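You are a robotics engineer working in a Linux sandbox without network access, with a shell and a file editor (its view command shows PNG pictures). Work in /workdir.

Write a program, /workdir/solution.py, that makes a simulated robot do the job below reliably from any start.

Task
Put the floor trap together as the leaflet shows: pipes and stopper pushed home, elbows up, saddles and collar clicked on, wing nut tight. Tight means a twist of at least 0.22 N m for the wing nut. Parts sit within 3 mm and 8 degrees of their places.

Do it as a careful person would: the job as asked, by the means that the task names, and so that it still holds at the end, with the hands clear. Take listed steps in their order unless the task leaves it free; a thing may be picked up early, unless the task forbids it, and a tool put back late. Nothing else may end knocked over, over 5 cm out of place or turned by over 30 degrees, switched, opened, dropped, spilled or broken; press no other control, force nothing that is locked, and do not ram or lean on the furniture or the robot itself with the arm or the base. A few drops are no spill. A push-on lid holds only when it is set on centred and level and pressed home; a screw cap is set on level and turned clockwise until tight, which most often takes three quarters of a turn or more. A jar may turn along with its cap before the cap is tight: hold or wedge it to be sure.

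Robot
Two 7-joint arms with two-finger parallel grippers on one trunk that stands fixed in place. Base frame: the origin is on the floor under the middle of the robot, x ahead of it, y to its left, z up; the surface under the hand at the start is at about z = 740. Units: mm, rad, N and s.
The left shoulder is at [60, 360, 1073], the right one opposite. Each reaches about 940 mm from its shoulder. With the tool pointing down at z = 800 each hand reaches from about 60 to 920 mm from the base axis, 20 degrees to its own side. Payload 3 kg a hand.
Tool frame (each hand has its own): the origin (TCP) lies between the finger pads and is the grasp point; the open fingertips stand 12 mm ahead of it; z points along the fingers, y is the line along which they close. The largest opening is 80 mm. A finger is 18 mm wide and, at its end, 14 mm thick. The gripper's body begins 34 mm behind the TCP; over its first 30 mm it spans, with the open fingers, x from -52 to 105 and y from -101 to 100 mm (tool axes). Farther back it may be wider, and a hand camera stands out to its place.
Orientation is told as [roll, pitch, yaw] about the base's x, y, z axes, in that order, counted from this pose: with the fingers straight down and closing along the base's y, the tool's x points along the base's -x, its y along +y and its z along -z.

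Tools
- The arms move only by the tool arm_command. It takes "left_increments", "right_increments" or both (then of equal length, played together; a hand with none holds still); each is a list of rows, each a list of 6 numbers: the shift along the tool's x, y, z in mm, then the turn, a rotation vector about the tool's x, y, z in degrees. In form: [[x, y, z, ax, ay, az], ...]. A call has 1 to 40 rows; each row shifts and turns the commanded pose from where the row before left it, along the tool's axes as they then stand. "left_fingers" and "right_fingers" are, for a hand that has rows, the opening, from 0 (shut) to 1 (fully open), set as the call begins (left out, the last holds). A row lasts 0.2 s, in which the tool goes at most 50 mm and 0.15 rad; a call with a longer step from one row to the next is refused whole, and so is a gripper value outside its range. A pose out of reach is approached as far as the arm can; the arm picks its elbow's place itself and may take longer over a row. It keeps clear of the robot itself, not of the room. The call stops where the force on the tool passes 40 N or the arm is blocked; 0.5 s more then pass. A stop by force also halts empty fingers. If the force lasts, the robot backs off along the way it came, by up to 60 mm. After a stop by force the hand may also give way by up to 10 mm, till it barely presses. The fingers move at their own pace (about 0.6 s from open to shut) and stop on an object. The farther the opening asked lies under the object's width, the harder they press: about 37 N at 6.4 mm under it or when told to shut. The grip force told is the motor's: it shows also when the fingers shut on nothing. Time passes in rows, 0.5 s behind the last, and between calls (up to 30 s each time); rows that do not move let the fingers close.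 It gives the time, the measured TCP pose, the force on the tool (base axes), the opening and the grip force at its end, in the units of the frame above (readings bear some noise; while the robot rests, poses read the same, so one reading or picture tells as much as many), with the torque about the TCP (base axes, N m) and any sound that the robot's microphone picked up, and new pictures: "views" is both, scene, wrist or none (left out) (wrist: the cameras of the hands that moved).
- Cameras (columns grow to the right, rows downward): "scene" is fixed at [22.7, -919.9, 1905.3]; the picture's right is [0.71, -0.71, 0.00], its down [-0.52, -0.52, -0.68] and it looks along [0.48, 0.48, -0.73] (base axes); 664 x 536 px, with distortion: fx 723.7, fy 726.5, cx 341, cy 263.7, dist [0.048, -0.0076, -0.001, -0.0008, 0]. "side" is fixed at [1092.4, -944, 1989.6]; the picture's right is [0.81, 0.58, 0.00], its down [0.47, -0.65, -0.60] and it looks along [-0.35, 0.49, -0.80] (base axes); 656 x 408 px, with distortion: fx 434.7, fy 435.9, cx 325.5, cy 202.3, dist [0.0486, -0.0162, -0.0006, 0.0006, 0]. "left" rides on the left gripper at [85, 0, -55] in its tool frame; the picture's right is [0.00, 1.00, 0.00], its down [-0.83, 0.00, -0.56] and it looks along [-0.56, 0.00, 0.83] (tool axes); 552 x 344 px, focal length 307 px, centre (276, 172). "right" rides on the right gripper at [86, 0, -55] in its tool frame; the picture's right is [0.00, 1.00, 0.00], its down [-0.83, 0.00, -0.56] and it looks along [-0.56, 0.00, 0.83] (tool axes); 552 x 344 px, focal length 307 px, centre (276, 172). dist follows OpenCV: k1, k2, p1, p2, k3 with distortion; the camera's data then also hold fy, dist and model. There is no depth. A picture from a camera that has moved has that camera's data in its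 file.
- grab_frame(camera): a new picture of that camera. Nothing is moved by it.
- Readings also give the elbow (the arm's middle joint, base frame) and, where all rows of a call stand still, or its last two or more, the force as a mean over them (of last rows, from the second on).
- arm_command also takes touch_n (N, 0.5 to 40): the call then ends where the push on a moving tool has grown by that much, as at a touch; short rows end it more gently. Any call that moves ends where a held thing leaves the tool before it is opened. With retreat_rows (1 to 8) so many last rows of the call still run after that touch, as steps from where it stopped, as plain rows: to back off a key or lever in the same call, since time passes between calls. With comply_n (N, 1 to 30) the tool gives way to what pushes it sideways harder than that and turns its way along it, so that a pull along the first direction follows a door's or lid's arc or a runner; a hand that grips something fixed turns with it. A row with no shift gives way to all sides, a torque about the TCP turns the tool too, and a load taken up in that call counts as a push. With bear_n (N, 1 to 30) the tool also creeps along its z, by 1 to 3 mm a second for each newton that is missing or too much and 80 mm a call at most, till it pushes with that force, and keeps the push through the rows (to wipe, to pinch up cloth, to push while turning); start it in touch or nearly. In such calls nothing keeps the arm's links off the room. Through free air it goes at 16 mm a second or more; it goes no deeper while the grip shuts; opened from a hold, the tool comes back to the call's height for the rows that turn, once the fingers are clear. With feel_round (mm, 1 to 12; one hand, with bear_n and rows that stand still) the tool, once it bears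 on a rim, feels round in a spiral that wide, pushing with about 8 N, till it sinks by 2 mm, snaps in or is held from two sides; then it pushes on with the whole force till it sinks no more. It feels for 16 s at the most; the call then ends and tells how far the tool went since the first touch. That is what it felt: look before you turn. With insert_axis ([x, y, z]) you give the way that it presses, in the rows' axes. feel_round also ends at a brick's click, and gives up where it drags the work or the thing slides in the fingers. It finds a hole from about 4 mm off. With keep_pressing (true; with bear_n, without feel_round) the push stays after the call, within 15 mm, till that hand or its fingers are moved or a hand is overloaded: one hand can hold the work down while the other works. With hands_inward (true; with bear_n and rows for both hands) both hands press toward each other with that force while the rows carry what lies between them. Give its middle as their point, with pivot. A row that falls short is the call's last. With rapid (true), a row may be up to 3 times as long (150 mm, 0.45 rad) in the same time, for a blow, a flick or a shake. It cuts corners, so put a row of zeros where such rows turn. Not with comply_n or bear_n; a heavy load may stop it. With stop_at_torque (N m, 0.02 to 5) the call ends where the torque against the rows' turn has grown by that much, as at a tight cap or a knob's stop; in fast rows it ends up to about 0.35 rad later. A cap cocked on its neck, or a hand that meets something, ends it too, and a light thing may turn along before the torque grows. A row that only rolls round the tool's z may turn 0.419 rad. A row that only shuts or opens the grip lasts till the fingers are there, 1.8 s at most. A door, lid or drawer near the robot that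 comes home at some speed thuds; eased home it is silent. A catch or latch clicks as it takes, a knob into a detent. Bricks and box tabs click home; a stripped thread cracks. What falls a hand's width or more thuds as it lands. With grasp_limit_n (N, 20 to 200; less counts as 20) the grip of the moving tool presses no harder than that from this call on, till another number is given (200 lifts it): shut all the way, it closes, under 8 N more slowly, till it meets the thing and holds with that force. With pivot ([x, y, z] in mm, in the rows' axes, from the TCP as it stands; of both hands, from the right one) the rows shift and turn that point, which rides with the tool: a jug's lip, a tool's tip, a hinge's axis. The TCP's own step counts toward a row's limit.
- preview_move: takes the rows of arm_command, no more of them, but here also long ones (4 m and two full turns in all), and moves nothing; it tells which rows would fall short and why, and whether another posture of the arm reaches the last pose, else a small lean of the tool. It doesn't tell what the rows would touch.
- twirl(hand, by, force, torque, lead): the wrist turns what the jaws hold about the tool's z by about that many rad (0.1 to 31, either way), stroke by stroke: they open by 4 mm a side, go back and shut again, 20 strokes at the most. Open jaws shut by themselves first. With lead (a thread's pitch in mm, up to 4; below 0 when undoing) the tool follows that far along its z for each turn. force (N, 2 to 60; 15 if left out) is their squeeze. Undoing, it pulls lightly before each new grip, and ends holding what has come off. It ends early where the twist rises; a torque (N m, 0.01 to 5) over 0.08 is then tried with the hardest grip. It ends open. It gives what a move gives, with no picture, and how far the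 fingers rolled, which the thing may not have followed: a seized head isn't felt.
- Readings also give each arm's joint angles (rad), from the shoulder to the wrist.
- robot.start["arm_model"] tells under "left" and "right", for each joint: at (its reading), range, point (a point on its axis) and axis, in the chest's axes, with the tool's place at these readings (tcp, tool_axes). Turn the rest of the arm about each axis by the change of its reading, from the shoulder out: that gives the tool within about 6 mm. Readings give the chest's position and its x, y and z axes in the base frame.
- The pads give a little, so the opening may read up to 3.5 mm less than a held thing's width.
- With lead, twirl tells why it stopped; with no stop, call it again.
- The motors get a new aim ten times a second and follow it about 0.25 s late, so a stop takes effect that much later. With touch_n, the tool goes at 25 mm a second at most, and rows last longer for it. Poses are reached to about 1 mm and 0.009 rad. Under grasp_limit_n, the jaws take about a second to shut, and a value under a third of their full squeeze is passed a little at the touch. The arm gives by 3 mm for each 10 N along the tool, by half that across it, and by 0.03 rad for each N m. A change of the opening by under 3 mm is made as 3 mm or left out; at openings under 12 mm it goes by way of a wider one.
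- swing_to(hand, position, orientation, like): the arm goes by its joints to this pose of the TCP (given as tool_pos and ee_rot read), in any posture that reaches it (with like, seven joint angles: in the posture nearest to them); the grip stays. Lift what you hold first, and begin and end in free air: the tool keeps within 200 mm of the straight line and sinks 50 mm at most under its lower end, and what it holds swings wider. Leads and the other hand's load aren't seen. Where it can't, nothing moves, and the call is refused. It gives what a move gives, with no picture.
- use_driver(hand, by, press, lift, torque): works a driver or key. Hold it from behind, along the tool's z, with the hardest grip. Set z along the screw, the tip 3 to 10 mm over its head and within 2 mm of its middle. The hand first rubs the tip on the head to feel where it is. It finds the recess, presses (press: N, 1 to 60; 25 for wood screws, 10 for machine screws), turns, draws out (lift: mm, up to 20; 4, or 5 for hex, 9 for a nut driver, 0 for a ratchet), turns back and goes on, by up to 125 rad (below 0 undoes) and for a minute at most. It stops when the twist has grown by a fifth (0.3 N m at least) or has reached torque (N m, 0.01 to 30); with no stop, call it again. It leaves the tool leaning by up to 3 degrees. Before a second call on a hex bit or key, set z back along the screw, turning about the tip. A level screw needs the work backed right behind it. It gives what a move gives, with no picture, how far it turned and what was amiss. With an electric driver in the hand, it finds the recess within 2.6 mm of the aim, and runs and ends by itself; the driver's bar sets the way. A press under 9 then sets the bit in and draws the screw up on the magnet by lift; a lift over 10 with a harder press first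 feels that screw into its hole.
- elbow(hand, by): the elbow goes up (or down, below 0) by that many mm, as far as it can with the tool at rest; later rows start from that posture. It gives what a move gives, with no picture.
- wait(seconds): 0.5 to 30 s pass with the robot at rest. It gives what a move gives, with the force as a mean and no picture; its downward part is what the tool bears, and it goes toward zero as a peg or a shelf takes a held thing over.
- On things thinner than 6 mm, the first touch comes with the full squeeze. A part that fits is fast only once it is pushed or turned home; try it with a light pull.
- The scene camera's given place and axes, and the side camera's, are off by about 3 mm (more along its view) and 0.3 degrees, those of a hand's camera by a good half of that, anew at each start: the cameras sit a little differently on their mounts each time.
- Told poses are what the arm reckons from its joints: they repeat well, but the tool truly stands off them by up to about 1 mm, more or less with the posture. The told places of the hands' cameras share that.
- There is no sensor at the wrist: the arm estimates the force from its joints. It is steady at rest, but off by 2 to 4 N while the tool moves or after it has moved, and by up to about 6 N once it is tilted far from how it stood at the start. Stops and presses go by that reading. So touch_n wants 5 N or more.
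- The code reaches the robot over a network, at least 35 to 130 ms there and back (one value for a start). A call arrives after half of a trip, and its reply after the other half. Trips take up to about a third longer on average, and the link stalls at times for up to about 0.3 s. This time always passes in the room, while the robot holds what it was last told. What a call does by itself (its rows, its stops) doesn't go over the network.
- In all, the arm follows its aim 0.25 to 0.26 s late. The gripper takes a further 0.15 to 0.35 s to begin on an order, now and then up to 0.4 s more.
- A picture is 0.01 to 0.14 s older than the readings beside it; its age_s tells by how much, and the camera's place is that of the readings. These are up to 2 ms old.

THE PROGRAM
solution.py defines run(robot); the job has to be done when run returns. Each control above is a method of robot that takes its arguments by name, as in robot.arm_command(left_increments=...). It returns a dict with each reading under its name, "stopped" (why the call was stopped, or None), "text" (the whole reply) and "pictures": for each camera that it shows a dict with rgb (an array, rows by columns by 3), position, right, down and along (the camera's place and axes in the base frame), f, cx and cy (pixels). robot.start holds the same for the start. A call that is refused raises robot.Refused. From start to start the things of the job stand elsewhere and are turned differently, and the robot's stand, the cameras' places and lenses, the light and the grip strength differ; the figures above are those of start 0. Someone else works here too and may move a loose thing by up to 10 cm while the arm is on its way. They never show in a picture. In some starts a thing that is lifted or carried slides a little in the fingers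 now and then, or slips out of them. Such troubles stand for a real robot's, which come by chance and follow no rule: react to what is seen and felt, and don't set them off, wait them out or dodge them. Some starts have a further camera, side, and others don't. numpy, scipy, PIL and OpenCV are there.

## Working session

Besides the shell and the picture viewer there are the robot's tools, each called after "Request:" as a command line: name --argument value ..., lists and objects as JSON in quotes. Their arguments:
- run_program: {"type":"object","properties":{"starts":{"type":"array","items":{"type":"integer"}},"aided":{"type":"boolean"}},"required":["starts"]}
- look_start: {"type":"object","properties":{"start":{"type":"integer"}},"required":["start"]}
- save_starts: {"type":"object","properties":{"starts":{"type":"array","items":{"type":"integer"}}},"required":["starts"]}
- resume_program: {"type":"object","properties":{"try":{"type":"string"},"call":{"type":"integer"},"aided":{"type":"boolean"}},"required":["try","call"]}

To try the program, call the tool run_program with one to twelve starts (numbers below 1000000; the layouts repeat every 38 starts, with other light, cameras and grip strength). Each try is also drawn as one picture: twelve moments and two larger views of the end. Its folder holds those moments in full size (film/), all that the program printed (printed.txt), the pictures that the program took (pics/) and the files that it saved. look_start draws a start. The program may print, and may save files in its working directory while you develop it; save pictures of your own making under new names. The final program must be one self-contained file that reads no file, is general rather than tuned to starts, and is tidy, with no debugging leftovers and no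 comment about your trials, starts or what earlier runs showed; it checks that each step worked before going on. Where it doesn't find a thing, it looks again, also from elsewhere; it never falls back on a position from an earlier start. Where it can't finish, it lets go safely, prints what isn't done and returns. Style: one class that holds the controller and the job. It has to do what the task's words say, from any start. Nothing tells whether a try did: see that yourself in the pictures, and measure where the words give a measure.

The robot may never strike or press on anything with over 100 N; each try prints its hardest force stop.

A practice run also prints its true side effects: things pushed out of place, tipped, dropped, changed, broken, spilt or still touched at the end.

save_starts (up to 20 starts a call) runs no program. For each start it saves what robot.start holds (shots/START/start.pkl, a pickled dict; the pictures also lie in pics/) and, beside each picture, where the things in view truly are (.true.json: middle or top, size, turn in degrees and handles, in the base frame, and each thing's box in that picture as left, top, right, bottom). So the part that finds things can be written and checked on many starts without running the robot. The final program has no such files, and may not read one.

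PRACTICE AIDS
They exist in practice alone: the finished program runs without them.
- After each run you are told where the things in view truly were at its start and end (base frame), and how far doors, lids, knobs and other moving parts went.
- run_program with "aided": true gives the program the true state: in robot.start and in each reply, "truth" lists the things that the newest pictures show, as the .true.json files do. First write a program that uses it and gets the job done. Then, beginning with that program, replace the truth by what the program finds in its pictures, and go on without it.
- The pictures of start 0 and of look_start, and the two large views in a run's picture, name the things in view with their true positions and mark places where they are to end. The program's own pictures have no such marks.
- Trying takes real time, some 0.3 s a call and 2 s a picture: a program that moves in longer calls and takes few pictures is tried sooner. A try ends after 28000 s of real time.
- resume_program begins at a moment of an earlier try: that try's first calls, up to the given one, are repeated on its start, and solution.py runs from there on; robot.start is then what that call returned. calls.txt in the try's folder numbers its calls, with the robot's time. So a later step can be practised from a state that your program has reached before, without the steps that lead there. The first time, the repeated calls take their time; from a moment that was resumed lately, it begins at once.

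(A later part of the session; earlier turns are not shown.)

Request:
run_program --starts '[136,137,138,139,140,141,142,143,144,145,146,147]'

```text
start 136: the program ran to its end; ended at 1396 s after 637 calls; force stops 0; side effects: ft branch2 on the floor; picture: runs/050_start136/film.png
truly, at the start (base frame, mm): test bung middle [910.0, 386.0, 756.0], turned 109.0 degrees; test bung middle [601.0, 295.0, 756.0], turned 151.0 degrees; test bung middle [718.0, 274.0, 756.0], turned -170.0 degrees; siphon baffle middle [781.0, -255.0, 787.0], turned -90.0 degrees; sealing lid middle [660.0, -395.0, 752.0], turned -90.0 degrees; inlet branch middle [564.0, 410.0, 777.0], turned 177.0 degrees; pipe saddle middle [648.0, -291.0, 748.0], turned -141.0 degrees; inlet branch middle [653.0, 410.0, 777.0], turned -179.0 degrees; pipe saddle middle [853.0, -84.0, 748.0], turned -175.0 degrees; inlet branch middle [721.0, 407.0, 777.0], turned -176.0 degrees; pipe saddle middle [520.0, -344.0, 748.0], turned 41.0 degrees; blanking stopper middle [838.0, 220.0, 763.0], turned -166.0 degrees; outlet pipe middle [818.0, 394.0, 772.0], turned -180.0 degrees; riser collar middle [856.0, -454.0, 759.0], turned -143.0 degrees; wing nut middle [587.0, -493.0, 750.0], turned -12.0 degrees
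truly, at the end (base frame, mm): test bung middle [910.0, 386.0, 756.0], turned 109.0 degrees; test bung middle [601.0, 295.0, 756.0], turned 151.0 degrees; test bung middle [718.0, 274.0, 756.0], turned -170.0 degrees; siphon baffle middle [719.0, 20.0, 830.0], turned -90.0 degrees; sealing lid middle [660.0, -396.0, 752.0], turned -90.0 degrees; inlet branch middle [598.0, -50.0, 791.0], turned -54.0 degrees; pipe saddle middle [646.0, 114.0, 760.0], turned 74.0 degrees; inlet branch middle [732.0, 133.0, 791.0], turned 162.0 degrees; pipe saddle middle [727.0, -78.0, 784.0], turned -72.0 degrees; inlet branch middle [214.0, 306.0, 37.0], turned 60.0 degrees; pipe saddle middle [727.0, 118.0, 784.0], turned -108.0 degrees; blanking stopper middle [630.0, 67.0, 777.0], turned -126.0 degrees; outlet pipe middle [804.0, 20.0, 814.0], turned 90.0 degrees; riser collar middle [856.0, -454.0, 759.0], turned -143.0 degrees; wing nut middle [587.0, -493.0, 750.0], turned -12.0 degrees
Trying again: the saddle slipped out of the fingers.
Stopping: no grip leads the saddle to its place.
Not done: saddle, bung, bung, bung, collar, lid, nut

start 137: the program ran to its end; ended at 1429 s after 823 calls; force stops 0; side effects: none; picture: runs/050_start137/film.png
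truly, at the start (base frame, mm): test bung middle [792.0, 92.0, 756.0], turned -4.0 degrees; test bung middle [567.0, 165.0, 756.0], turned 35.0 degrees; test bung middle [868.0, 194.0, 756.0], turned 70.0 degrees; siphon baffle middle [731.0, -355.0, 787.0], turned -90.0 degrees; sealing lid middle [536.0, -575.0, 752.0], turned -98.0 degrees; inlet branch middle [516.0, 297.0, 777.0], turned 179.0 degrees; pipe saddle middle [462.0, -316.0, 748.0], turned 138.0 degrees; inlet branch middle [593.0, 314.0, 777.0], turned -173.0 degrees; pipe saddle middle [590.0, -361.0, 748.0], turned -102.0 degrees; inlet branch middle [681.0, 328.0, 777.0], turned 175.0 degrees; pipe saddle middle [826.0, -139.0, 748.0], turned -66.0 degrees; blanking stopper middle [743.0, 182.0, 763.0], turned 174.0 degrees; outlet pipe middle [768.0, 295.0, 772.0], turned -180.0 degrees; riser collar middle [855.0, -391.0, 759.0], turned -175.0 degrees; wing nut middle [667.0, -442.0, 750.0], turned 95.0 degrees
truly, at the end (base frame, mm): test bung middle [693.0, -229.0, 831.0], turned 88.0 degrees; test bung middle [694.0, 68.0, 831.0], turned -89.0 degrees; test bung middle [519.0, -172.0, 832.0], turned -91.0 degrees; siphon baffle middle [669.0, -80.0, 830.0], turned 90.0 degrees; sealing lid middle [646.0, -80.0, 892.0], turned -129.0 degrees; inlet branch middle [548.0, -150.0, 791.0], turned -54.0 degrees; pipe saddle middle [562.0, -141.0, 784.0], turned -144.0 degrees; inlet branch middle [682.0, -194.0, 791.0], turned 18.0 degrees; pipe saddle middle [677.0, 18.0, 784.0], turned 72.0 degrees; inlet branch middle [682.0, 33.0, 791.0], turned 162.0 degrees; pipe saddle middle [677.0, -178.0, 784.0], turned -72.0 degrees; blanking stopper middle [580.0, -33.0, 777.0], turned -126.0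 degrees; outlet pipe middle [754.0, -80.0, 814.0], turned 90.0 degrees; riser collar middle [645.0, -80.0, 868.0], turned -114.0 degrees; wing nut middle [645.0, -80.0, 915.0], turned 166.0 degrees
Trying again: the nut is not where it was.
The floor trap is put together.

start 138: the program ran to its end; ended at 1573 s after 842 calls; force stops 0; side effects: none; picture: runs/050_start138/film.png
truly, at the start (base frame, mm): test bung middle [526.0, 146.0, 756.0], turned -9.0 degrees; test bung middle [825.0, 99.0, 756.0], turned -114.0 degrees; test bung middle [823.0, -116.0, 756.0], turned 43.0 degrees; siphon baffle middle [731.0, -355.0, 787.0], turned -90.0 degrees; sealing lid middle [660.0, -545.0, 752.0], turned -15.0 degrees; inlet branch middle [521.0, 265.0, 777.0], turned -171.0 degrees; pipe saddle middle [641.0, -405.0, 748.0], turned 65.0 degrees; inlet branch middle [610.0, 305.0, 777.0], turned 180.0 degrees; pipe saddle middle [479.0, -605.0, 748.0], turned -176.0 degrees; inlet branch middle [683.0, 294.0, 777.0], turned -173.0 degrees; pipe saddle middle [850.0, -270.0, 748.0], turned -175.0 degrees; blanking stopper middle [802.0, 191.0, 763.0], turned -156.0 degrees; outlet pipe middle [768.0, 295.0, 772.0], turned -180.0 degrees; riser collar middle [862.0, -476.0, 759.0], turned 54.0 degrees; wing nut middle [491.0, -379.0, 750.0], turned 97.0 degrees
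truly, at the end (base frame, mm): test bung middle [694.0, 68.0, 832.0], turned -89.0 degrees; test bung middle [693.0, -228.0, 831.0], turned -91.0 degrees; test bung middle [519.0, -172.0, 831.0], turned 89.0 degrees; sealing lid middle [645.0, -80.0, 892.0], turned 12.0 degrees; inlet branch middle [548.0, -150.0, 791.0], turned -54.0 degrees; pipe saddle middle [677.0, 18.0, 784.0], turned 72.0 degrees; inlet branch middle [682.0, 33.0, 791.0], turned 162.0 degrees; pipe saddle middle [562.0, -141.0, 784.0], turned -144.0 degrees; inlet branch middle [682.0, -194.0, 791.0], turned 18.0 degrees; pipe saddle middle [677.0, -178.0, 784.0], turned -72.0 degrees; blanking stopper middle [580.0, -33.0, 777.0], turned -126.0 degrees; outlet pipe middle [754.0, -80.0, 814.0], turned 90.0 degrees; riser collar middle [645.0, -80.0, 868.0], turned -89.0 degrees; wing nut middle [645.0, -80.0, 915.0], turned 108.0 degrees
Trying again: the bung is not where it was.
The floor trap is put together.

start 139: the program ran to its end; ended at 2093 s after 1072 calls; force stops 0; side effects: none; picture: runs/050_start139/film.png
truly, at the start (base frame, mm): test bung middle [692.0, 538.0, 756.0], turned 95.0 degrees; test bung middle [552.0, 260.0, 756.0], turned -84.0 degrees; test bung middle [817.0, 112.0, 756.0], turned 171.0 degrees; siphon baffle middle [731.0, -255.0, 787.0], turned -90.0 degrees; sealing lid middle [615.0, -449.0, 752.0], turned 85.0 degrees; inlet branch middle [492.0, 421.0, 777.0], turned -173.0 degrees; pipe saddle middle [542.0, -184.0, 769.0], turned 90.0 degrees; inlet branch middle [598.0, 381.0, 777.0], turned 175.0 degrees; pipe saddle middle [820.0, -75.0, 748.0], turned 26.0 degrees; inlet branch middle [684.0, 404.0, 777.0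], turned -171.0 degrees; pipe saddle middle [587.0, -306.0, 748.0], turned -79.0 degrees; blanking stopper middle [811.0, 275.0, 763.0], turned 170.0 degrees; outlet pipe middle [768.0, 395.0, 772.0], turned -180.0 degrees; riser collar middle [922.0, -385.0, 759.0], turned 173.0 degrees; wing nut middle [512.0, -334.0, 750.0], turned -90.0 degrees
truly, at the end (base frame, mm): test bung middle [520.0, -72.0, 831.0], turned -89.0 degrees; test bung middle [694.0, 169.0, 831.0], turned -90.0 degrees; test bung middle [693.0, -129.0, 831.0], turned -90.0 degrees; siphon baffle middle [669.0, 20.0, 830.0], turned 90.0 degrees; sealing lid middle [646.0, 20.0, 892.0], turned -11.0 degrees; inlet branch middle [682.0, 133.0, 791.0], turned 162.0 degrees; pipe saddle middle [677.0, 118.0, 784.0], turned -108.0 degrees; inlet branch middle [548.0, -50.0, 791.0], turned -54.0 degrees; pipe saddle middle [677.0, -78.0, 784.0], turned 108.0 degrees; inlet branch middle [682.0, -94.0, 791.0], turned 18.0 degrees; pipe saddle middle [562.0, -41.0, 784.0], turned -144.0 degrees; blanking stopper middle [580.0, 67.0, 777.0], turned -126.0 degrees; outlet pipe middle [754.0, 20.0, 814.0], turned 90.0 degrees; riser collar middle [645.0, 20.0, 868.0], turned 74.0 degrees; wing nut middle [645.0, 20.0, 915.0], turned -169.0 degrees
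Trying again: the branch slipped out of the fingers.
Trying again: the branch slipped out of the fingers.
Trying again: the bung slipped out of the fingers.
The floor trap is put together.

start 140: the program ran to its end; ended at 1769 s after 955 calls; force stops 0; side effects: none; picture: runs/050_start140/film.png
truly, at the start (base frame, mm): test bung middle [693.0, 242.0, 756.0], turned -105.0 degrees; test bung middle [781.0, 203.0, 756.0], turned 120.0 degrees; test bung middle [528.0, 267.0, 756.0], turned 160.0 degrees; siphon baffle middle [731.0, -255.0, 787.0], turned -90.0 degrees; sealing lid middle [599.0, -265.0, 752.0], turned 169.0 degrees; inlet branch middle [492.0, 383.0, 777.0], turned 174.0 degrees; pipe saddle middle [461.0, -337.0, 748.0], turned 27.0 degrees; inlet branch middle [611.0, 343.0, 777.0], turned 179.0 degrees; pipe saddle middle [583.0, -436.0, 748.0], turned 88.0 degrees; inlet branch middle [683.0, 361.0, 777.0], turned -179.0 degrees; pipe saddle middle [783.0, -175.0, 748.0], turned 151.0 degrees; blanking stopper middle [781.0, 288.0, 763.0], turned -168.0 degrees; outlet pipe middle [768.0, 395.0, 772.0], turned -180.0 degrees; riser collar middle [774.0, -421.0, 759.0], turned 164.0 degrees; wing nut middle [492.0, -223.0, 750.0], turned 173.0 degrees
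truly, at the end (base frame, mm): test bung middle [519.0, -72.0, 832.0], turned 91.0 degrees; test bung middle [694.0, -129.0, 832.0], turned -89.0 degrees; test bung middle [694.0, 169.0, 831.0], turned 90.0 degrees; sealing lid middle [644.0, 21.0, 892.0], turned -165.0 degrees; inlet branch middle [548.0, -50.0, 791.0], turned -54.0 degrees; pipe saddle middle [677.0, 118.0, 784.0], turned -108.0 degrees; inlet branch middle [682.0, -94.0, 791.0], turned 18.0 degrees; pipe saddle middle [562.0, -41.0, 784.0], turned -144.0 degrees; inlet branch middle [682.0, 133.0, 791.0], turned 162.0 degrees; pipe saddle middle [677.0, -78.0, 784.0], turned -72.0 degrees; blanking stopper middle [580.0, 67.0, 777.0], turned -126.0 degrees; outlet pipe middle [754.0, 20.0, 814.0], turned 90.0 degrees; riser collar middle [645.0, 20.0, 868.0], turned 41.0 degrees; wing nut middle [645.0, 20.0, 915.0], turned 102.0 degrees
Trying again: the saddle slipped out of the fingers.
The floor trap is put together.

start 141: the program ran to its end; ended at 1557 s after 850 calls; force stops 0; side effects: none; picture: runs/050_start141/film.png
truly, at the start (base frame, mm): test bung middle [470.0, 271.0, 756.0], turned -131.0 degrees; test bung middle [566.0, 298.0, 756.0], turned -51.0 degrees; test bung middle [878.0, 304.0, 756.0], turned 169.0 degrees; siphon baffle middle [731.0, -255.0, 787.0], turned -90.0 degrees; sealing lid middle [494.0, -486.0, 752.0], turned -22.0 degrees; inlet branch middle [503.0, 419.0, 777.0], turned -160.0 degrees; pipe saddle middle [466.0, -145.0, 769.0], turned -8.0 degrees; inlet branch middle [606.0, 428.0, 777.0], turned -180.0 degrees; pipe saddle middle [633.0, -352.0, 748.0], turned 41.0 degrees; inlet branch middle [681.0, 369.0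, 777.0], turned -169.0 degrees; pipe saddle middle [526.0, -262.0, 748.0], turned -161.0 degrees; blanking stopper middle [756.0, 295.0, 763.0], turned 180.0 degrees; outlet pipe middle [768.0, 395.0, 772.0], turned -180.0 degrees; riser collar middle [885.0, -336.0, 759.0], turned -150.0 degrees; wing nut middle [637.0, -218.0, 750.0], turned -125.0 degrees
truly, at the end (base frame, mm): test bung middle [518.0, -72.0, 831.0], turned 88.0 degrees; test bung middle [693.0, -129.0, 831.0], turned -91.0 degrees; test bung middle [694.0, 168.0, 831.0], turned 92.0 degrees; siphon baffle middle [669.0, 20.0, 830.0], turned 90.0 degrees; sealing lid middle [645.0, 20.0, 892.0], turned 68.0 degrees; inlet branch middle [548.0, -50.0, 791.0], turned -54.0 degrees; pipe saddle middle [562.0, -41.0, 784.0], turned 36.0 degrees; inlet branch middle [682.0, 133.0, 791.0], turned 162.0 degrees; pipe saddle middle [677.0, 118.0, 784.0], turned 72.0 degrees; inlet branch middle [682.0, -94.0, 791.0], turned 18.0 degrees; pipe saddle middle [677.0, -78.0, 784.0], turned -72.0 degrees; blanking stopper middle [580.0, 67.0, 777.0], turned -126.0 degrees; outlet pipe middle [754.0, 20.0, 814.0], turned 90.0 degrees; riser collar middle [645.0, 20.0, 868.0], turned -109.0 degrees; wing nut middle [645.0, 20.0, 915.0], turned 163.0 degrees
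Trying again: the saddle is not where it was.
The floor trap is put together.

start 142: the program ran to its end; ended at 1516 s after 840 calls; force stops 0; side effects: none; picture: runs/050_start142/film.png
truly, at the start (base frame, mm): test bung middle [577.0, 134.0, 756.0], turned -10.0 degrees; test bung middle [852.0, 41.0, 756.0], turned 96.0 degrees; test bung middle [685.0, 112.0, 756.0], turned 162.0 degrees; siphon baffle middle [781.0, -405.0, 787.0], turned -90.0 degrees; sealing lid middle [642.0, -607.0, 752.0], turned 20.0 degrees; inlet branch middle [557.0, 268.0, 777.0], turned -171.0 degrees; pipe saddle middle [591.0, -410.0, 748.0], turned -5.0 degrees; inlet branch middle [661.0, 220.0, 777.0], turned -180.0 degrees; pipe saddle middle [698.0, -464.0, 748.0], turned -57.0 degrees; inlet branch middle [734.0, 262.0, 777.0], turned 175.0 degrees; pipe saddle middle [879.0, -186.0, 748.0], turned 83.0 degrees; blanking stopper middle [872.0, 115.0, 763.0], turned -154.0 degrees; outlet pipe middle [818.0, 244.0, 772.0], turned -180.0 degrees; riser collar middle [853.0, -595.0, 759.0], turned -25.0 degrees; wing nut middle [670.0, -375.0, 750.0], turned 131.0 degrees
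truly, at the end (base frame, mm): test bung middle [569.0, -222.0, 831.0], turned -90.0 degrees; test bung middle [744.0, -278.0, 831.0], turned -90.0 degrees; test bung middle [743.0, 18.0, 831.0], turned -90.0 degrees; siphon baffle middle [719.0, -130.0, 830.0], turned 90.0 degrees; sealing lid middle [695.0, -130.0, 892.0], turned 109.0 degrees; inlet branch middle [598.0, -200.0, 791.0], turned -54.0 degrees; pipe saddle middle [727.0, -228.0, 784.0], turned 108.0 degrees; inlet branch middle [732.0, -244.0, 791.0], turned 18.0 degrees; pipe saddle middle [727.0, -32.0, 784.0], turned 72.0 degrees; inlet branch middle [732.0, -17.0, 791.0], turned 162.0 degrees; pipe saddle middle [612.0, -191.0, 784.0], turned -144.0 degrees; blanking stopper middle [630.0, -83.0, 777.0], turned -126.0 degrees; outlet pipe middle [804.0, -130.0, 814.0], turned 90.0 degrees; riser collar middle [695.0, -130.0, 868.0], turned -66.0 degrees; wing nut middle [695.0, -130.0, 915.0], turned 102.0 degrees
Trying again: the fingers missed the saddle.
The floor trap is put together.

start 143: the program ran to its end; ended at 892 s after 474 calls; force stops 0; side effects: none; picture: runs/050_start143/film.png
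truly, at the start (base frame, mm): test bung middle [800.0, 75.0, 756.0], turned 37.0 degrees; test bung middle [787.0, -29.0, 756.0], turned 139.0 degrees; test bung middle [904.0, 192.0, 756.0], turned 47.0 degrees; siphon baffle middle [732.0, -355.0, 787.0], turned -90.0 degrees; sealing lid middle [621.0, -544.0, 752.0], turned 139.0 degrees; inlet branch middle [522.0, 261.0, 777.0], turned -173.0 degrees; pipe saddle middle [817.0, -191.0, 748.0], turned 83.0 degrees; inlet branch middle [602.0, 268.0, 777.0], turned 178.0 degrees; pipe saddle middle [553.0, -385.0, 748.0], turned -2.0 degrees; inlet branch middle [688.0, 181.0, 777.0], turned 170.0 degrees; pipe saddle middle [826.0, -285.0, 748.0], turned 174.0 degrees; blanking stopper middle [774.0, 195.0, 763.0], turned 172.0 degrees; outlet pipe middle [768.0, 295.0, 772.0], turned -180.0 degrees; riser collar middle [890.0, -481.0, 759.0], turned 38.0 degrees; wing nut middle [479.0, -511.0, 750.0], turned 112.0 degrees
truly, at the end (base frame, mm): test bung middle [800.0, 75.0, 756.0], turned 37.0 degrees; test bung middle [619.0, 159.0, 757.0], turned 3.0 degrees; test bung middle [904.0, 192.0, 756.0], turned 47.0 degrees; siphon baffle middle [669.0, -80.0, 830.0], turned 90.0 degrees; sealing lid middle [621.0, -544.0, 752.0], turned 139.0 degrees; inlet branch middle [548.0, -150.0, 791.0], turned -54.0 degrees; pipe saddle middle [818.0, -104.0, 748.0], turned 78.0 degrees; inlet branch middle [682.0, 34.0, 791.0], turned 162.0 degrees; pipe saddle middle [677.0, 18.0, 784.0], turned -108.0 degrees; inlet branch middle [682.0, -194.0, 791.0], turned 18.0 degrees; pipe saddle middle [677.0, -178.0, 784.0], turned -72.0 degrees; blanking stopper middle [580.0, -33.0, 777.0], turned -126.0 degrees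; outlet pipe middle [754.0, -80.0, 814.0], turned 90.0 degrees; riser collar middle [890.0, -481.0, 759.0], turned 38.0 degrees; wing nut middle [479.0, -511.0, 750.0], turned 112.0 degrees
Trying again: the saddle is not where it was.
Stopping: no grip leads the saddle to its place.
Not done: saddle, bung, bung, bung, collar, lid, nut

start 144: the program ran to its end; ended at 1641 s after 898 calls; force stops 1, the hardest at 42 N; side effects: none; picture: runs/050_start144/film.png
truly, at the start (base frame, mm): test bung middle [607.0, 490.0, 756.0], turned 143.0 degrees; test bung middle [892.0, 228.0, 756.0], turned 143.0 degrees; test bung middle [710.0, 220.0, 756.0], turned -105.0 degrees; siphon baffle middle [781.0, -305.0, 787.0], turned -90.0 degrees; sealing lid middle [576.0, -536.0, 752.0], turned -87.0 degrees; inlet branch middle [552.0, 316.0, 777.0], turned 164.0 degrees; pipe saddle middle [721.0, -533.0, 748.0], turned 154.0 degrees; inlet branch middle [633.0, 360.0, 777.0], turned -178.0 degrees; pipe saddle middle [866.0, -292.0, 748.0], turned 8.0 degrees; inlet branch middle [723.0, 333.0, 777.0], turned 170.0 degrees; pipe saddle middle [883.0, -109.0, 748.0], turned -53.0 degrees; blanking stopper middle [881.0, 148.0, 763.0], turned -176.0 degrees; outlet pipe middle [818.0, 344.0, 772.0], turned -180.0 degrees; riser collar middle [865.0, -484.0, 759.0], turned 131.0 degrees; wing nut middle [512.0, -209.0, 750.0], turned 105.0 degrees
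truly, at the end (base frame, mm): test bung middle [569.0, -123.0, 831.0], turned 90.0 degrees; test bung middle [744.0, 118.0, 831.0], turned 91.0 degrees; test bung middle [743.0, -179.0, 832.0], turned -89.0 degrees; siphon baffle middle [719.0, -30.0, 830.0], turned 90.0 degrees; sealing lid middle [695.0, -31.0, 892.0], turned -29.0 degrees; inlet branch middle [598.0, -100.0, 791.0], turned -54.0 degrees; pipe saddle middle [612.0, -91.0, 784.0], turned 36.0 degrees; inlet branch middle [732.0, 83.0, 791.0], turned 162.0 degrees; pipe saddle middle [727.0, 68.0, 784.0], turned 72.0 degrees; inlet branch middle [732.0, -144.0, 791.0], turned 18.0 degrees; pipe saddle middle [727.0, -128.0, 784.0], turned -72.0 degrees; blanking stopper middle [630.0, 17.0, 777.0], turned -126.0 degrees; outlet pipe middle [804.0, -30.0, 814.0], turned 90.0 degrees; riser collar middle [695.0, -30.0, 868.0], turned 87.0 degrees; wing nut middle [695.0, -30.0, 915.0], turned 98.0 degrees
The floor trap is put together.

start 145: the program ran to its end; ended at 1496 s after 839 calls; force stops 0; side effects: none; picture: runs/050_start145/film.png
truly, at the start (base frame, mm): test bung middle [806.0, 2.0, 756.0], turned 154.0 degrees; test bung middle [578.0, 210.0, 756.0], turned -22.0 degrees; test bung middle [822.0, -173.0, 756.0], turned 13.0 degrees; siphon baffle middle [731.0, -355.0, 787.0], turned -90.0 degrees; sealing lid middle [563.0, -509.0, 752.0], turned -99.0 degrees; inlet branch middle [487.0, 312.0, 777.0], turned 179.0 degrees; pipe saddle middle [530.0, -290.0, 769.0], turned 103.0 degrees; inlet branch middle [566.0, 325.0, 777.0], turned -178.0 degrees; pipe saddle middle [685.0, -377.0, 769.0], turned 178.0 degrees; inlet branch middle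 [691.0, 221.0, 777.0], turned -173.0 degrees; pipe saddle middle [833.0, -270.0, 748.0], turned -70.0 degrees; blanking stopper middle [840.0, 136.0, 763.0], turned -141.0 degrees; outlet pipe middle [768.0, 295.0, 772.0], turned -180.0 degrees; riser collar middle [738.0, -551.0, 759.0], turned -143.0 degrees; wing nut middle [597.0, -349.0, 750.0], turned 163.0 degrees
truly, at the end (base frame, mm): test bung middle [694.0, 68.0, 831.0], turned 91.0 degrees; test bung middle [519.0, -173.0, 831.0], turned 92.0 degrees; test bung middle [693.0, -229.0, 831.0], turned -90.0 degrees; siphon baffle middle [669.0, -81.0, 830.0], turned 90.0 degrees; sealing lid middle [645.0, -81.0, 892.0], turned -43.0 degrees; inlet branch middle [548.0, -150.0, 791.0], turned -54.0 degrees; pipe saddle middle [677.0, 18.0, 784.0], turned -108.0 degrees; inlet branch middle [682.0, 33.0, 791.0], turned 162.0 degrees; pipe saddle middle [562.0, -141.0, 784.0], turned 36.0 degrees; inlet branch middle [682.0, -194.0, 791.0], turned 18.0 degrees; pipe saddle middle [677.0, -178.0, 784.0], turned -72.0 degrees; blanking stopper middle [580.0, -33.0, 777.0], turned -126.0 degrees; outlet pipe middle [754.0, -80.0, 814.0], turned 90.0 degrees; riser collar middle [645.0, -80.0, 868.0], turned -104.0 degrees; wing nut middle [645.0, -80.0, 915.0], turned 159.0 degrees
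Trying again: the stopper slipped out of the fingers.
The floor trap is put together.

start 146: the program ran to its end; ended at 2344 s after 1073 calls; force stops 0; side effects: ft saddle1 on the floor; picture: runs/050_start146/film.png
truly, at the start (base frame, mm): test bung middle [510.0, 169.0, 756.0], turned 32.0 degrees; test bung middle [911.0, 241.0, 756.0], turned 32.0 degrees; test bung middle [827.0, 11.0, 756.0], turned 41.0 degrees; siphon baffle middle [731.0, -355.0, 787.0], turned -90.0 degrees; sealing lid middle [641.0, -575.0, 752.0], turned 108.0 degrees; inlet branch middle [500.0, 290.0, 777.0], turned -177.0 degrees; pipe saddle middle [547.0, -414.0, 748.0], turned 174.0 degrees; inlet branch middle [599.0, 312.0, 777.0], turned -175.0 degrees; pipe saddle middle [451.0, -319.0, 748.0], turned -148.0 degrees; inlet branch middle [679.0, 255.0, 777.0], turned 168.0 degrees; pipe saddle middle [824.0, -197.0, 748.0], turned 176.0 degrees; blanking stopper middle [844.0, 116.0, 763.0], turned 178.0 degrees; outlet pipe middle [768.0, 295.0, 772.0], turned -180.0 degrees; riser collar middle [801.0, -518.0, 759.0], turned 176.0 degrees; wing nut middle [518.0, -604.0, 750.0], turned 20.0 degrees
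truly, at the end (base frame, mm): test bung middle [510.0, 169.0, 756.0], turned 32.0 degrees; test bung middle [911.0, 241.0, 756.0], turned 32.0 degrees; test bung middle [827.0, 11.0, 756.0], turned 41.0 degrees; siphon baffle middle [669.0, -81.0, 830.0], turned 90.0 degrees; sealing lid middle [641.0, -575.0, 752.0], turned 108.0 degrees; inlet branch middle [682.0, 33.0, 791.0], turned 162.0 degrees; pipe saddle middle [677.0, 18.0, 784.0], turned 72.0 degrees; inlet branch middle [682.0, -194.0, 791.0], turned 18.0 degrees; pipe saddle middle [223.0, 270.0, 8.0], turned 84.0 degrees; inlet branch middle [548.0, -150.0, 791.0], turned -54.0 degrees; pipe saddle middle [677.0, -178.0, 784.0], turned -72.0 degrees; blanking stopper middle [580.0, -33.0, 777.0], turned -126.0 degrees; outlet pipe middle [754.0, -80.0, 814.0], turned 90.0 degrees; riser collar middle [801.0, -518.0, 759.0], turned 176.0 degrees; wing nut middle [518.0, -604.0, 750.0], turned 20.0 degrees
Trying again: the branch slipped out of the fingers.
Trying again: the branch is not fast.
Trying again: the saddle slipped out of the fingers.
Stopping: no saddle is to be seen.
Not done: saddle, bung, bung, bung, collar, lid, nut

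start 147: the program ran to its end; ended at 1463 s after 822 calls; force stops 0; side effects: none; picture: runs/050_start147/film.png
truly, at the start (base frame, mm): test bung middle [549.0, 192.0, 756.0], turned 90.0 degrees; test bung middle [791.0, 27.0, 756.0], turned -55.0 degrees; test bung middle [804.0, -179.0, 756.0], turned -136.0 degrees; siphon baffle middle [731.0, -355.0, 787.0], turned -90.0 degrees; sealing lid middle [596.0, -549.0, 752.0], turned 175.0 degrees; inlet branch middle [495.0, 328.0, 777.0], turned -172.0 degrees; pipe saddle middle [530.0, -363.0, 748.0], turned 175.0 degrees; inlet branch middle [589.0, 306.0, 777.0], turned 172.0 degrees; pipe saddle middle [597.0, -457.0, 748.0], turned -97.0 degrees; inlet branch middle [685.0, 282.0, 777.0], turned -176.0 degrees; pipe saddle middle [634.0, -355.0, 748.0], turned -146.0 degrees; blanking stopper middle [802.0, 127.0, 763.0], turned 176.0 degrees; outlet pipe middle [768.0, 295.0, 772.0], turned -180.0 degrees; riser collar middle [895.0, -484.0, 759.0], turned 15.0 degrees; wing nut middle [467.0, -301.0, 750.0], turned 42.0 degrees
truly, at the end (base frame, mm): test bung middle [518.0, -172.0, 831.0], turned -91.0 degrees; test bung middle [692.0, 69.0, 831.0], turned -92.0 degrees; test bung middle [694.0, -229.0, 832.0], turned -89.0 degrees; siphon baffle middle [669.0, -80.0, 830.0], turned 90.0 degrees; sealing lid middle [645.0, -80.0, 892.0], turned 85.0 degrees; inlet branch middle [548.0, -150.0, 791.0], turned -54.0 degrees; pipe saddle middle [677.0, 18.0, 784.0], turned 72.0 degrees; inlet branch middle [682.0, 33.0, 791.0], turned 162.0 degrees; pipe saddle middle [562.0, -141.0, 784.0], turned -144.0 degrees; inlet branch middle [682.0, -194.0, 791.0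], turned 18.0 degrees; pipe saddle middle [677.0, -178.0, 784.0], turned -72.0 degrees; blanking stopper middle [580.0, -33.0, 777.0], turned -126.0 degrees; outlet pipe middle [754.0, -80.0, 814.0], turned 90.0 degrees; riser collar middle [645.0, -80.0, 868.0], turned -146.0 degrees; wing nut middle [645.0, -80.0, 915.0], turned -13.0 degrees
The floor trap is put together.
```

```bash
cd /workdir; md5sum solution.py; ls runs/050_start136 | head -20; wc -l runs/050_start136/calls.txt; head -5 runs/050_start136/calls.txt | cut -c1-200; cat src/dev_log.py
```

```text
3c09fc4cc3c91f96ed254ea3c167914d  solution.py
calls.txt
film
film.png
pics
printed.txt
solution.py
637 runs/050_start136/calls.txt
1 4.3 s arm_command
2 5.6 s swing_to
3 6.3 s arm_command
4 10.5 s arm_command
5 11.6 s swing_to


# ================= DEV =================
import pickle,time,os,io,traceback
_log=open('log.txt','w');_print=print
def print(*a,**k):_print(*a,file=_log,flush=True)
np.set_printoptions(precision=1,suppress=True,linewidth=200)
class _P(pickle.Pickler):
    def persistent_id(self,o):
        return next((n for n,k in KINDS.items() if k is o),None) if isinstance(o,Record) else None
class _U(pickle.Unpickler):
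    def persistent_load(self,n):return KINDS[n]
class _Robot:
    def __init__(s,r):s.r=r;s.start=r.start;s.Refused=r.Refused;s.n=0;s.pics=0;s.tag=''
    def __getattr__(s,name):
        def call(**k):
            try:out=getattr(s.r,name)(**k)
            except s.r.Refused as e:
                print('   #%d %s REFUSED %s'%(s.n,name,str(e)[:200]));raise
            finally:s.n+=1
            if name=="grab_frame":
                s.pics+=1
                if "heard" in out["text"]:print("   #%d grab %s"%(s.n,out["text"][:300]))
                if s.pics==1:print("   grab keys",list(out))
                return out
            x=' | '.join(l for l in out['text'].split('\n') if 'out of reach' in l or not l.startswith(('clock','left','right_','right j','chest','pictures','stops so','stopped','hardest press')))
            h=k.get('hand') or ('left' if 'left_increments' in k else 'right' if 'right_increments' in k else s.h);s.h=h
            if 'out of reach' in x:print('    joints',out[h+'_joint angles'],out[h+'_ee_rot'],out[h+'_elbow'])
            if out['stopped'] or x or s.tag:
                print('   #%d %s %s %s F%s T%.2f w%.1f %s %s'%(s.n,s.tag or name,h[0],np.array(out[h+'_tool_pos']),np.array(out[h+'_wrist_force']).round().astype(int),out[h+'_wrist_torque'][2],out[h+'_gripper_width'],(out['stopped'] or '').replace('stopped in ','').replace('the force on the tool ','F ').replace(' hand)',')').replace('; the commanded pose is now the measured one','')[:110],x[:200]))
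            return out
        return call
def _draw(v,models,name,others=()):
    im=cv2.resize(np.clip(v.rgb-12,0,255).astype(np.uint8)[...,::-1],None,fx=1.5,fy=1.5,interpolation=cv2.INTER_CUBIC)
    for m,col in zip(models,((0,255,0),(255,0,255),(0,255,255))):
        for p in visible_edges(v,m,others).pixels: cv2.circle(im,tuple(((p+.5)*24-8).astype(int)),10,col,-1,cv2.LINE_AA,4)
    cv2.imwrite(name+'.jpg',im[::-1,::-1],[cv2.IMWRITE_JPEG_QUALITY,85])
_fit=fit;_fits=[]
def fit(*a,**k):
    r=_fit(*a,**k);_fits.append(r);del _fits[:-4];return r
class Dev(FloorTrap):
    def say(s,*a):print('#%d t%.0f'%(s.robot.n,s.readings['clock']),*a,flush=True)
    def look(s,arm):
        s.view=super().look(arm);return s.view
    def take_stock(s):
        if RESUME:
            d=_U(open('/workdir/runs/%s/state_%d.pkl'%RESUME,'rb')).load();r=s.readings;vars(s).update(d);s.readings={**s.readings,**r};s.chains=[a.chain for a in s.arms];s.robot.n=RESUME[1];G=leaflet_steps()[-len(s.goals):]
            for g in G:g.seats,g.way=s.trap@g.seats,s.trap[:3,:3]@g.way
            s.goals=G;s.popped=bool(POP)
            for g in leaflet_steps()[:-len(G)]:
                g.seats,g.way=s.trap@g.seats,s.trap[:3,:3]@g.way;min((t for t in s.things if t.kind is g.kind and not t.loose),key=lambda t:norm(t.pose[:3,3]-g.seats[0,:3,3])).goal=g
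            for t in s.things:t.goal=getattr(t,'goal',None)
            for a in s.arms:a.opening=getattr(a,"opening",80.0)
            for t in s.things:t.sought=0;t.stops=getattr(t,"stops",0);t.shunned=getattr(t,"shunned",0)
            return
        super().take_stock()
        s.say('trap',s.trap[:3,3],'%.2f'%heading(s.trap[:3,0]),'cpu %.0f'%time.process_time())
        for a in s.arms:print('  ',a.hand,'mount',difference(CAMERA,a.camera).round(2).tolist(),'bias',a.bias[:3,3]+(a.bias[:3,:3]-np.eye(3))@s.trap[:3,3])
        print('  ',' '.join('%s%s'%(t.name[:3],'LOST' if t.lost else middle_of(t.kind,t.pose).round().astype(int)) for t in s.things))
    def search(s,kind,views,count=1,fallen=False,near=None):
        R=super().search(kind,views,count,fallen,near);n=next(n for n,k in KINDS.items() if k is kind)
        if len(views)<14 or min([r.score for r in R]+[len(R)==count])<0.55:
            s.say('search',n,len(views),' '.join('%.2f%s%s'%(r.score,middle_of(kind,r.pose).round().astype(int),r.pose[2,:3].round(1)) for r in R))
            _P(open('views_%d.pkl'%s.robot.n,'wb')).dump(([Record(**{**vars(v),'rgb':(v.rgb-12).round().clip(0,255).astype(np.uint8),'slopes':None,'likeness':{}}) for v in views],s.things,s.trap))
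        return R
    def search_trap(s,kind,views):
        R=super().search_trap(kind,views);n=next(n for n,k in KINDS.items() if k is kind)
        s.say('search ON TRAP',n,len(views),' '.join('%.2f%s%s'%(r.score,middle_of(kind,r.pose).round().astype(int),r.pose[2,:3].round(1)) for r in R))
        _P(open('views_%d.pkl'%s.robot.n,'wb')).dump(([Record(**{**vars(v),'rgb':(v.rgb-12).round().clip(0,255).astype(np.uint8),'slopes':None,'likeness':{}}) for v in views],s.things,s.trap))
        return R
    def descend(s,arm,pose):
        j,r=postures(arm.chain,[inverse(arm.bias)@pose])
        if j[0,3]<0.8:print('    descend plan',j[0].round(3).tolist(),r,'now',s.reading(arm,'joint angles').tolist(),'wrist dist %.1f'%norm(apply(inverse(arm.bias)@pose,-207*Z)-arm.chain.points[0]))
        return super().descend(arm,pose)
    def recover(s):
        if STOP=='recover':raise SystemError
        super().recover()
    def shove(s,arm,leg):
        s.say('SHOVE',leg.thing.name,arm.hand,'cost %.1f lean %.0f'%(leg.cost,leaning(leg.start)),leg.start[:3,3],leg.stroke);s.tagged('shove',super().shove,arm,leg)
    def mend(s):
        s.say('MEND');super().mend()
    def review(s):
        super().review();s.say('review lost:',[t.name for t in s.things if t.lost])
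    def seek(s,t):
        super().seek(t);s.say('seek',t.name,'LOST' if t.lost else '%s tilt %.0f'%(middle_of(t.kind,t.pose).round(),off_rest(t.kind,t.pose)))
    def advance(s,goal):
        _P(open('state_%d.pkl'%s.robot.n,'wb')).dump({k:({a:b for a,b in v.items() if a!='pictures'} if k=='readings' else v) for k,v in vars(s).items() if k not in('robot','view','ground')})
        if STOP and goal.name==STOP:raise SystemError
        return super().advance(goal)
    def take(s,thing,leg):
        G=grips_of(thing.kind);g=G.tool[leg.grip];p=thing.pose;s.n0=s.robot.n
        s.say('TAKE',thing.name,'rl'[leg.arm],middle_of(thing.kind,p).round(),'cost %.1f w%.0f lean %.0f>%.0f sw %s'%(leg.cost,G.width[leg.grip],leaning(p@g),leaning(leg.end@g),leg.swerve),'home' if leg.last else leg.end[:3,3].round())
        try:return super().take(thing,leg)
        finally:
            print('   seen',difference(shift(*p[:3,3]),thing.pose@inverse(p)@shift(*p[:3,3]))[[0,1,5]],'q%.2f'%_fits[-1].quality,'w',s.reading(s.arms[leg.arm],'gripper_width'))
            if hasattr(s,'view'):_draw(s.view,[placed(thing.kind.solids,thing.pose)],'d%04d_take_%s'%(s.robot.n,thing.name))
    def see_held(s,arm,view):
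        g=arm.grip;super().see_held(arm,view);t=s.tool(arm)
        print('   held',difference(inverse(g)@g,inverse(arm.grip@shift(z=PAD))@g@shift(z=PAD)),'q',' '.join('%.2f/%d'%(f.quality,f.seen) for f in _fits[-2:]))
        _draw(view,[placed(arm.held.kind.solids,t@inverse(arm.grip))],'d%04d_held_%s'%(s.robot.n,arm.held.name))
    def see_seat(s,arm,view,seat):
        r=super().see_seat(arm,view,seat);print('   seat',r[:3,3],'q%.2f/%d'%(_fits[-1].quality,_fits[-1].seen))
        held=placed(arm.held.kind.solids,s.tool(arm)@inverse(arm.grip));rest=placed(placed(KINDS['trap'].solids,s.trap)+s.solids(*(t for t in s.things if t.loose)),r)
        _draw(view,[held,rest],'d%04d_held_%s'%(s.robot.n,arm.held.name),held+rest);return r
    def tagged(s,tag,f,*a):
        old,s.robot.tag=s.robot.tag,tag
        try:return f(*a)
        finally:s.robot.tag=old
    def enter(s,arm,goal,end):
        r=s.tagged('enter',super().enter,arm,goal,end);print('   ahead %.1f'%s.ahead(arm,goal.way,end),r);return r
    def push(s,arm,way,end,most):
        n=s.robot.n;super().push(arm,way,end,most);print('   push',s.snapped,'calls',s.robot.n-n,'F',s.reading(arm,'wrist_force'),'ahead %.1f'%s.ahead(arm,way,end))
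    def screw(s,*a):
        r=s.tagged('screw',super().screw,*a);print('   tight',r);return r
    def press(s,thing,goal):
        p=pressing(s.chains,goal,thing.pose,s.map_without());s.say('PRESS',thing.name,'rl'[p.arm],'cost %.1f lean %.0f'%(p.cost,leaning(p.tool)));return super().press(thing,goal)
    def shortfall(s,arm,thing,goal):
        home=thing.pose.copy()
        try:r=super().shortfall(arm,thing,goal);print('   short %.1f'%r);return r
        finally:
            f=_fits[-1];print('   verify',f.moved,'q%.2f/%d'%(f.quality,f.seen));_draw(s.view,[placed(thing.kind.solids,home),placed(thing.kind.solids,f.pose)],'d%04d_done_%s'%(s.robot.n,thing.name))
    def line_up(s,arm,goal,seat):
        todo=[d for d in DROP if d[0]==goal.name]
        if todo and todo[0][1]=='skip':
            DROP.remove(todo[0]);todo=[]
        if todo and todo[0][1]=='seat':
            DROP.remove(todo[0]);_,_,d,h=todo[0];s.say('DROP',todo[0]);s.travel(arm,shift(*d,h)@shift(*-goal.way*(goal.depth+8))@seat@arm.grip)
            th=arm.held;th.pose=s.tool(arm)@inverse(arm.grip);arm.held=None;th.lost=True;s.fingers(arm,arm.opening+10 if arm.opening<70 else 80);raise Setback('dev drop')
        if todo:
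            DROP.remove(todo[0]);_,lean,roll,h=todo[0];s.say('DROP',todo[0]);t=s.aimed(arm);p=t[:3,3]+h*Z
            to=shift(*p)@turn(t[:3,1],lean)@turn(t[:3,0],roll)@shift(*-t[:3,3])@t
            s.glide(arm,shift(z=h)@t);s.move(arm,to);th=arm.held;th.pose=s.tool(arm)@inverse(arm.grip);arm.held=None;th.lost=True;s.fingers(arm,80);raise Setback('dev drop')
        return super().line_up(arm,goal,seat)
def run(robot):
    d=Dev(_Robot(robot))
    try:d.assemble()
    except SystemError:pass
    except Exception:print(traceback.format_exc());raise
    d.say('end pics',d.robot.pics,'cpu %.0f'%time.process_time())
```

View /workdir/runs/050_start136/film.png

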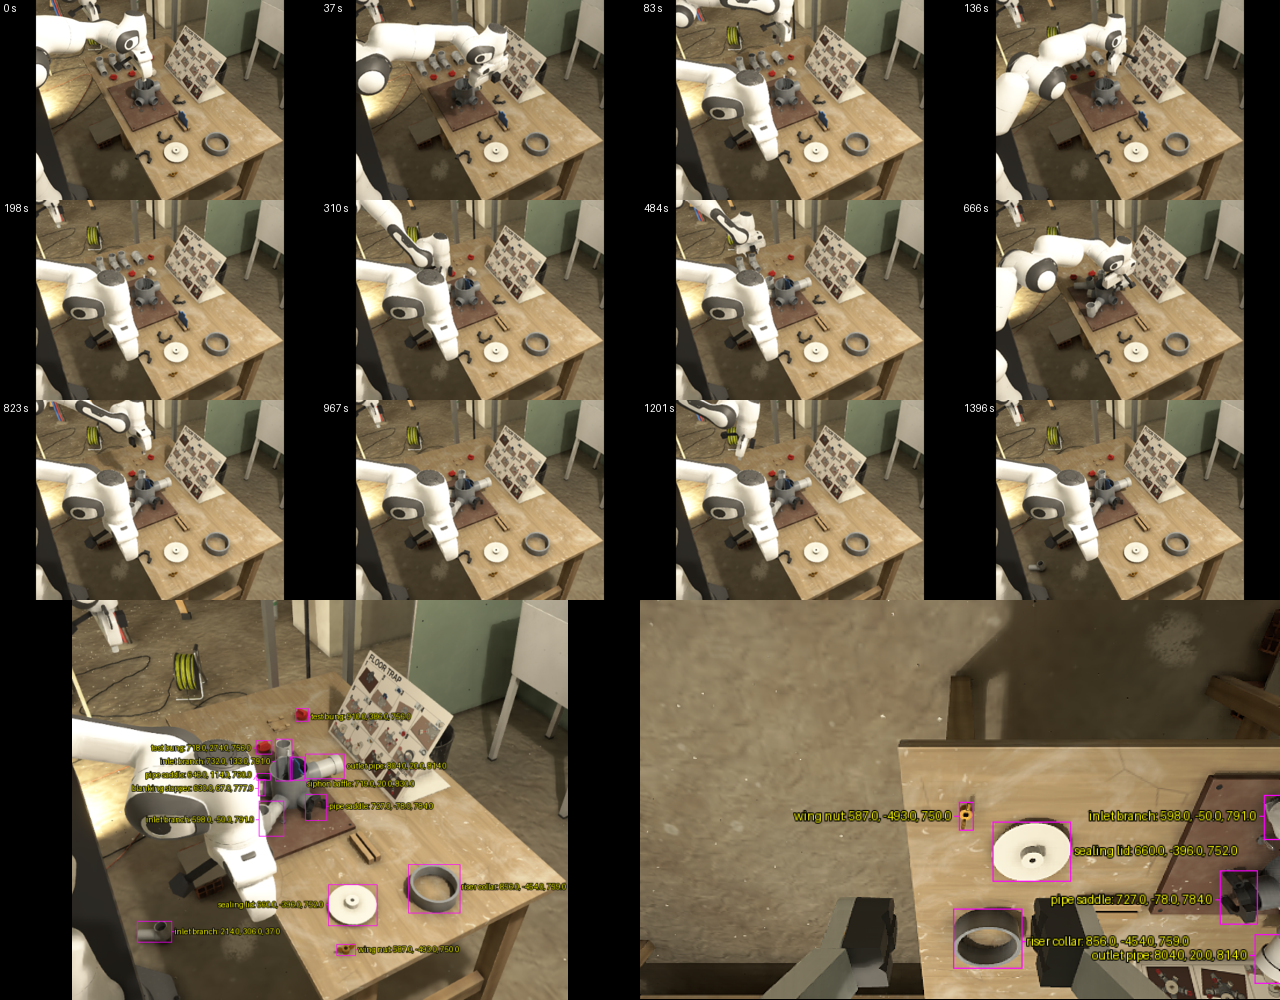

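```bash
cd /workdir && ls runs/050_start136/pics | grep png | wc -l; ls runs/050_start136/pics | grep png | tr '\n' ' ' | cut -c1-2500; echo; grep -n grab runs/050_start136/calls.txt | awk '{print $1,$2}' | sed 's/^[0-9]*://' | tr '\n' ';' | cut -c1-2500; cat sheet.py
```

```text
131
000_left.png 000_right.png 000_scene.png 000_side.png 012_right.png 016_right.png 021_right.png 025_right.png 029_right.png 033_right.png 041_left.png 045_left.png 050_left.png 054_left.png 058_left.png 062_left.png 071_right.png 075_right.png 080_right.png 083_right.png 088_right.png 091_right.png 101_left.png 104_left.png 109_left.png 112_left.png 117_left.png 120_left.png 129_right.png 131_right.png 139_right.png 141_right.png 148_right.png 156_left.png 158_left.png 165_left.png 175_left.png 177_left.png 185_left.png 187_left.png 204_left.png 207_left.png 213_left.png 215_left.png 231_left.png 233_left.png 241_left.png 254_right.png 256_right.png 271_left.png 274_left.png 280_left.png 282_left.png 304_left.png 306_left.png 313_left.png 315_left.png 342_right.png 344_right.png 350_right.png 361_right.png 363_right.png 370_right.png 380_right.png 382_right.png 389_right.png 391_right.png 412_right.png 414_right.png 426_right.png 430_right.png 434_right.png 437_right.png 440_right.png 444_right.png 450_left.png 453_left.png 458_left.png 461_left.png 464_left.png 467_left.png 471_left.png 474_left.png 477_left.png 482_left.png 487_left.png 490_left.png 495_left.png 499_left.png 505_left.png 508_left.png 511_left.png 515_left.png 522_right.png 525_right.png 529_right.png 533_right.png 537_right.png 543_left.png 546_left.png 551_left.png 555_left.png 558_left.png 562_left.png 566_left.png 570_left.png 573_left.png 577_left.png 584_right.png 587_right.png 591_right.png 594_right.png 597_right.png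 601_right.png 608_left.png 611_left.png 614_left.png 617_left.png 621_left.png 625_left.png 629_left.png 632_left.png 635_left.png 639_left.png 647_right.png 649_right.png 655_right.png 667_left.png 669_left.png 676_left.png 678_left.png 

9 17.5;12 22.7;16 29.1;19 37.5;22 42.6;25 47.6;31 59.0;34 64.1;38 70.5;41 78.9;44 84.0;47 89.0;54 115.1;57 120.2;61 126.4;64 131.4;68 137.7;71 142.8;78 161.7;81 166.7;85 172.9;88 177.9;92 184.1;95 189.2;102 236.7;104 240.5;111 252.2;113 255.5;119 266.7;126 286.6;128 290.3;134 300.8;143 316.8;145 320.4;152 336.2;154 339.6;170 361.4;172 365.0;178 376.1;180 379.4;195 400.2;197 403.8;204 415.9;216 444.9;218 448.6;232 480.1;234 483.8;240 494.1;242 497.6;263 521.7;265 525.5;271 536.7;273 540.0;299 580.0;301 584.0;307 594.6;317 617.1;319 621.0;325 631.5;335 651.7;337 655.7;343 666.4;345 669.8;366 695.5;368 699.5;379 728.1;383 734.6;386 739.6;389 748.1;392 753.1;396 759.4;402 771.0;405 776.0;409 782.4;412 790.8;415 796.0;418 801.0;422 809.2;425 814.3;428 819.3;432 825.4;437 860.0;440 865.1;444 871.3;448 877.5;453 919.0;456 924.0;459 929.1;463 935.3;469 973.7;472 978.7;476 985.2;480 994.8;484 1001.0;490 1012.4;493 1017.4;497 1023.8;501 1033.4;504 1038.4;508 1044.6;512 1074.5;515 1079.5;518 1084.5;522 1090.9;529 1129.9;532 1135.0;535 1140.0;538 1148.4;541 1153.5;545 1159.8;552 1172.1;555 1177.1;558 1182.1;561 1190.6;565 1196.7;568 1201.7;572 1230.5;575 1235.5;578 1240.6;582 1246.7;589 1293.2;591 1296.9;597 1308.5;609 1337.6;611 1341.3;617 1351.8;619 1355.2;
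import sys,cv2,numpy as np
def sheet(files,out,cols,scale=1.0,labels=None):
    ims=[cv2.imread(f) if isinstance(f,str) else f for f in files]
    ims=[cv2.resize(i,None,fx=scale,fy=scale,interpolation=cv2.INTER_AREA if scale<1 else cv2.INTER_CUBIC) for i in ims]
    h=max(i.shape[0] for i in ims);w=max(i.shape[1] for i in ims)
    rows=(len(ims)+cols-1)//cols
    S=np.zeros((rows*h,cols*w,3),np.uint8)
    for k,i in enumerate(ims):
        if labels: cv2.putText(i,str(labels[k]),(4,16),0,0.55,(0,255,255),2)
        S[k//cols*h:k//cols*h+i.shape[0],k%cols*w:k%cols*w+i.shape[1]]=i
    cv2.imwrite(out,S)
if __name__=='__main__':
    sheet(sys.argv[4:],sys.argv[1],int(sys.argv[2]),float(sys.argv[3]),[f.split('/')[-1][:-4] for f in sys.argv[4:]])
```

```bash
cd /workdir && P=runs/050_start136/pics; python3 sheet.py tmp/s.png 4 0.6 $P/{204,207,213,215,231,233,241}_left.png $P/{254,256}_right.png $P/{271,274,280,282,304,306,313,315}_left.png $P/{342,344,350}_right.png; sed -n 195,300p runs/050_start136/calls.txt | awk '{printf "%s:%s:%s ",$1,$2,substr($4,1,4)}'
```

```text
195:400.2:grab 196:403.7:arm_ 197:403.8:grab 198:406.4:arm_ 199:408.2:arm_ 200:409.2:arm_ 201:413.6:arm_ 202:415.1:swin 203:415.8:arm_ 204:415.9:grab 205:418.2:arm_ 206:421.1:arm_ 207:421.8:arm_ 208:423.4:arm_ 209:424.6:arm_ 210:426.6:arm_ 211:434.2:arm_ 212:434.9:arm_ 213:442.6:arm_ 214:444.1:swin 215:444.8:arm_ 216:444.9:grab 217:448.5:arm_ 218:448.6:grab 219:451.3:arm_ 220:453.0:arm_ 221:458.7:arm_ 222:459.5:arm_ 223:460.3:arm_ 224:461.9:arm_ 225:463.2:arm_ 226:465.1:arm_ 227:472.9:arm_ 228:474.4:swin 229:475.1:arm_ 230:479.3:arm_ 231:480.1:arm_ 232:480.1:grab 233:483.8:arm_ 234:483.8:grab 235:486.3:arm_ 236:488.1:arm_ 237:489.1:arm_ 238:493.2:arm_ 239:494.0:arm_ 240:494.1:grab 241:497.5:arm_ 242:497.6:grab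 243:498.6:arm_ 244:502.0:arm_ 245:502.8:arm_ 246:503.5:arm_ 247:504.3:arm_ 248:505.1:arm_ 249:505.8:arm_ 250:506.6:arm_ 251:507.4:arm_ 252:508.1:arm_ 253:508.9:arm_ 254:509.7:arm_ 255:510.4:arm_ 256:511.2:arm_ 257:512.0:arm_ 258:513.7:arm_ 259:515.1:arm_ 260:516.7:arm_ 261:520.9:arm_ 262:521.7:arm_ 263:521.7:grab 264:525.4:arm_ 265:525.5:grab 266:527.9:arm_ 267:529.7:arm_ 268:530.7:arm_ 269:535.5:arm_ 270:536.6:arm_ 271:536.7:grab 272:540.0:arm_ 273:540.0:grab 274:541.1:arm_ 275:544.5:arm_ 276:545.2:arm_ 277:546.0:arm_ 278:546.8:arm_ 279:547.5:arm_ 280:548.3:arm_ 281:549.1:arm_ 282:549.8:arm_ 283:550.6:arm_ 284:551.4:arm_ 285:552.1:arm_ 286:552.9:arm_ 287:553.7:arm_ 288:554.4:arm_ 289:555.2:arm_ 290:557.2:arm_ 291:558.5:arm_ 292:561.4:arm_ 293:567.8:arm_ 294:569.4:swin 295:570.1:arm_ 296:577.7:arm_ 297:579.0:swin 298:579.8:arm_ 299:580.0:grab 300:583.9:arm_ 
```

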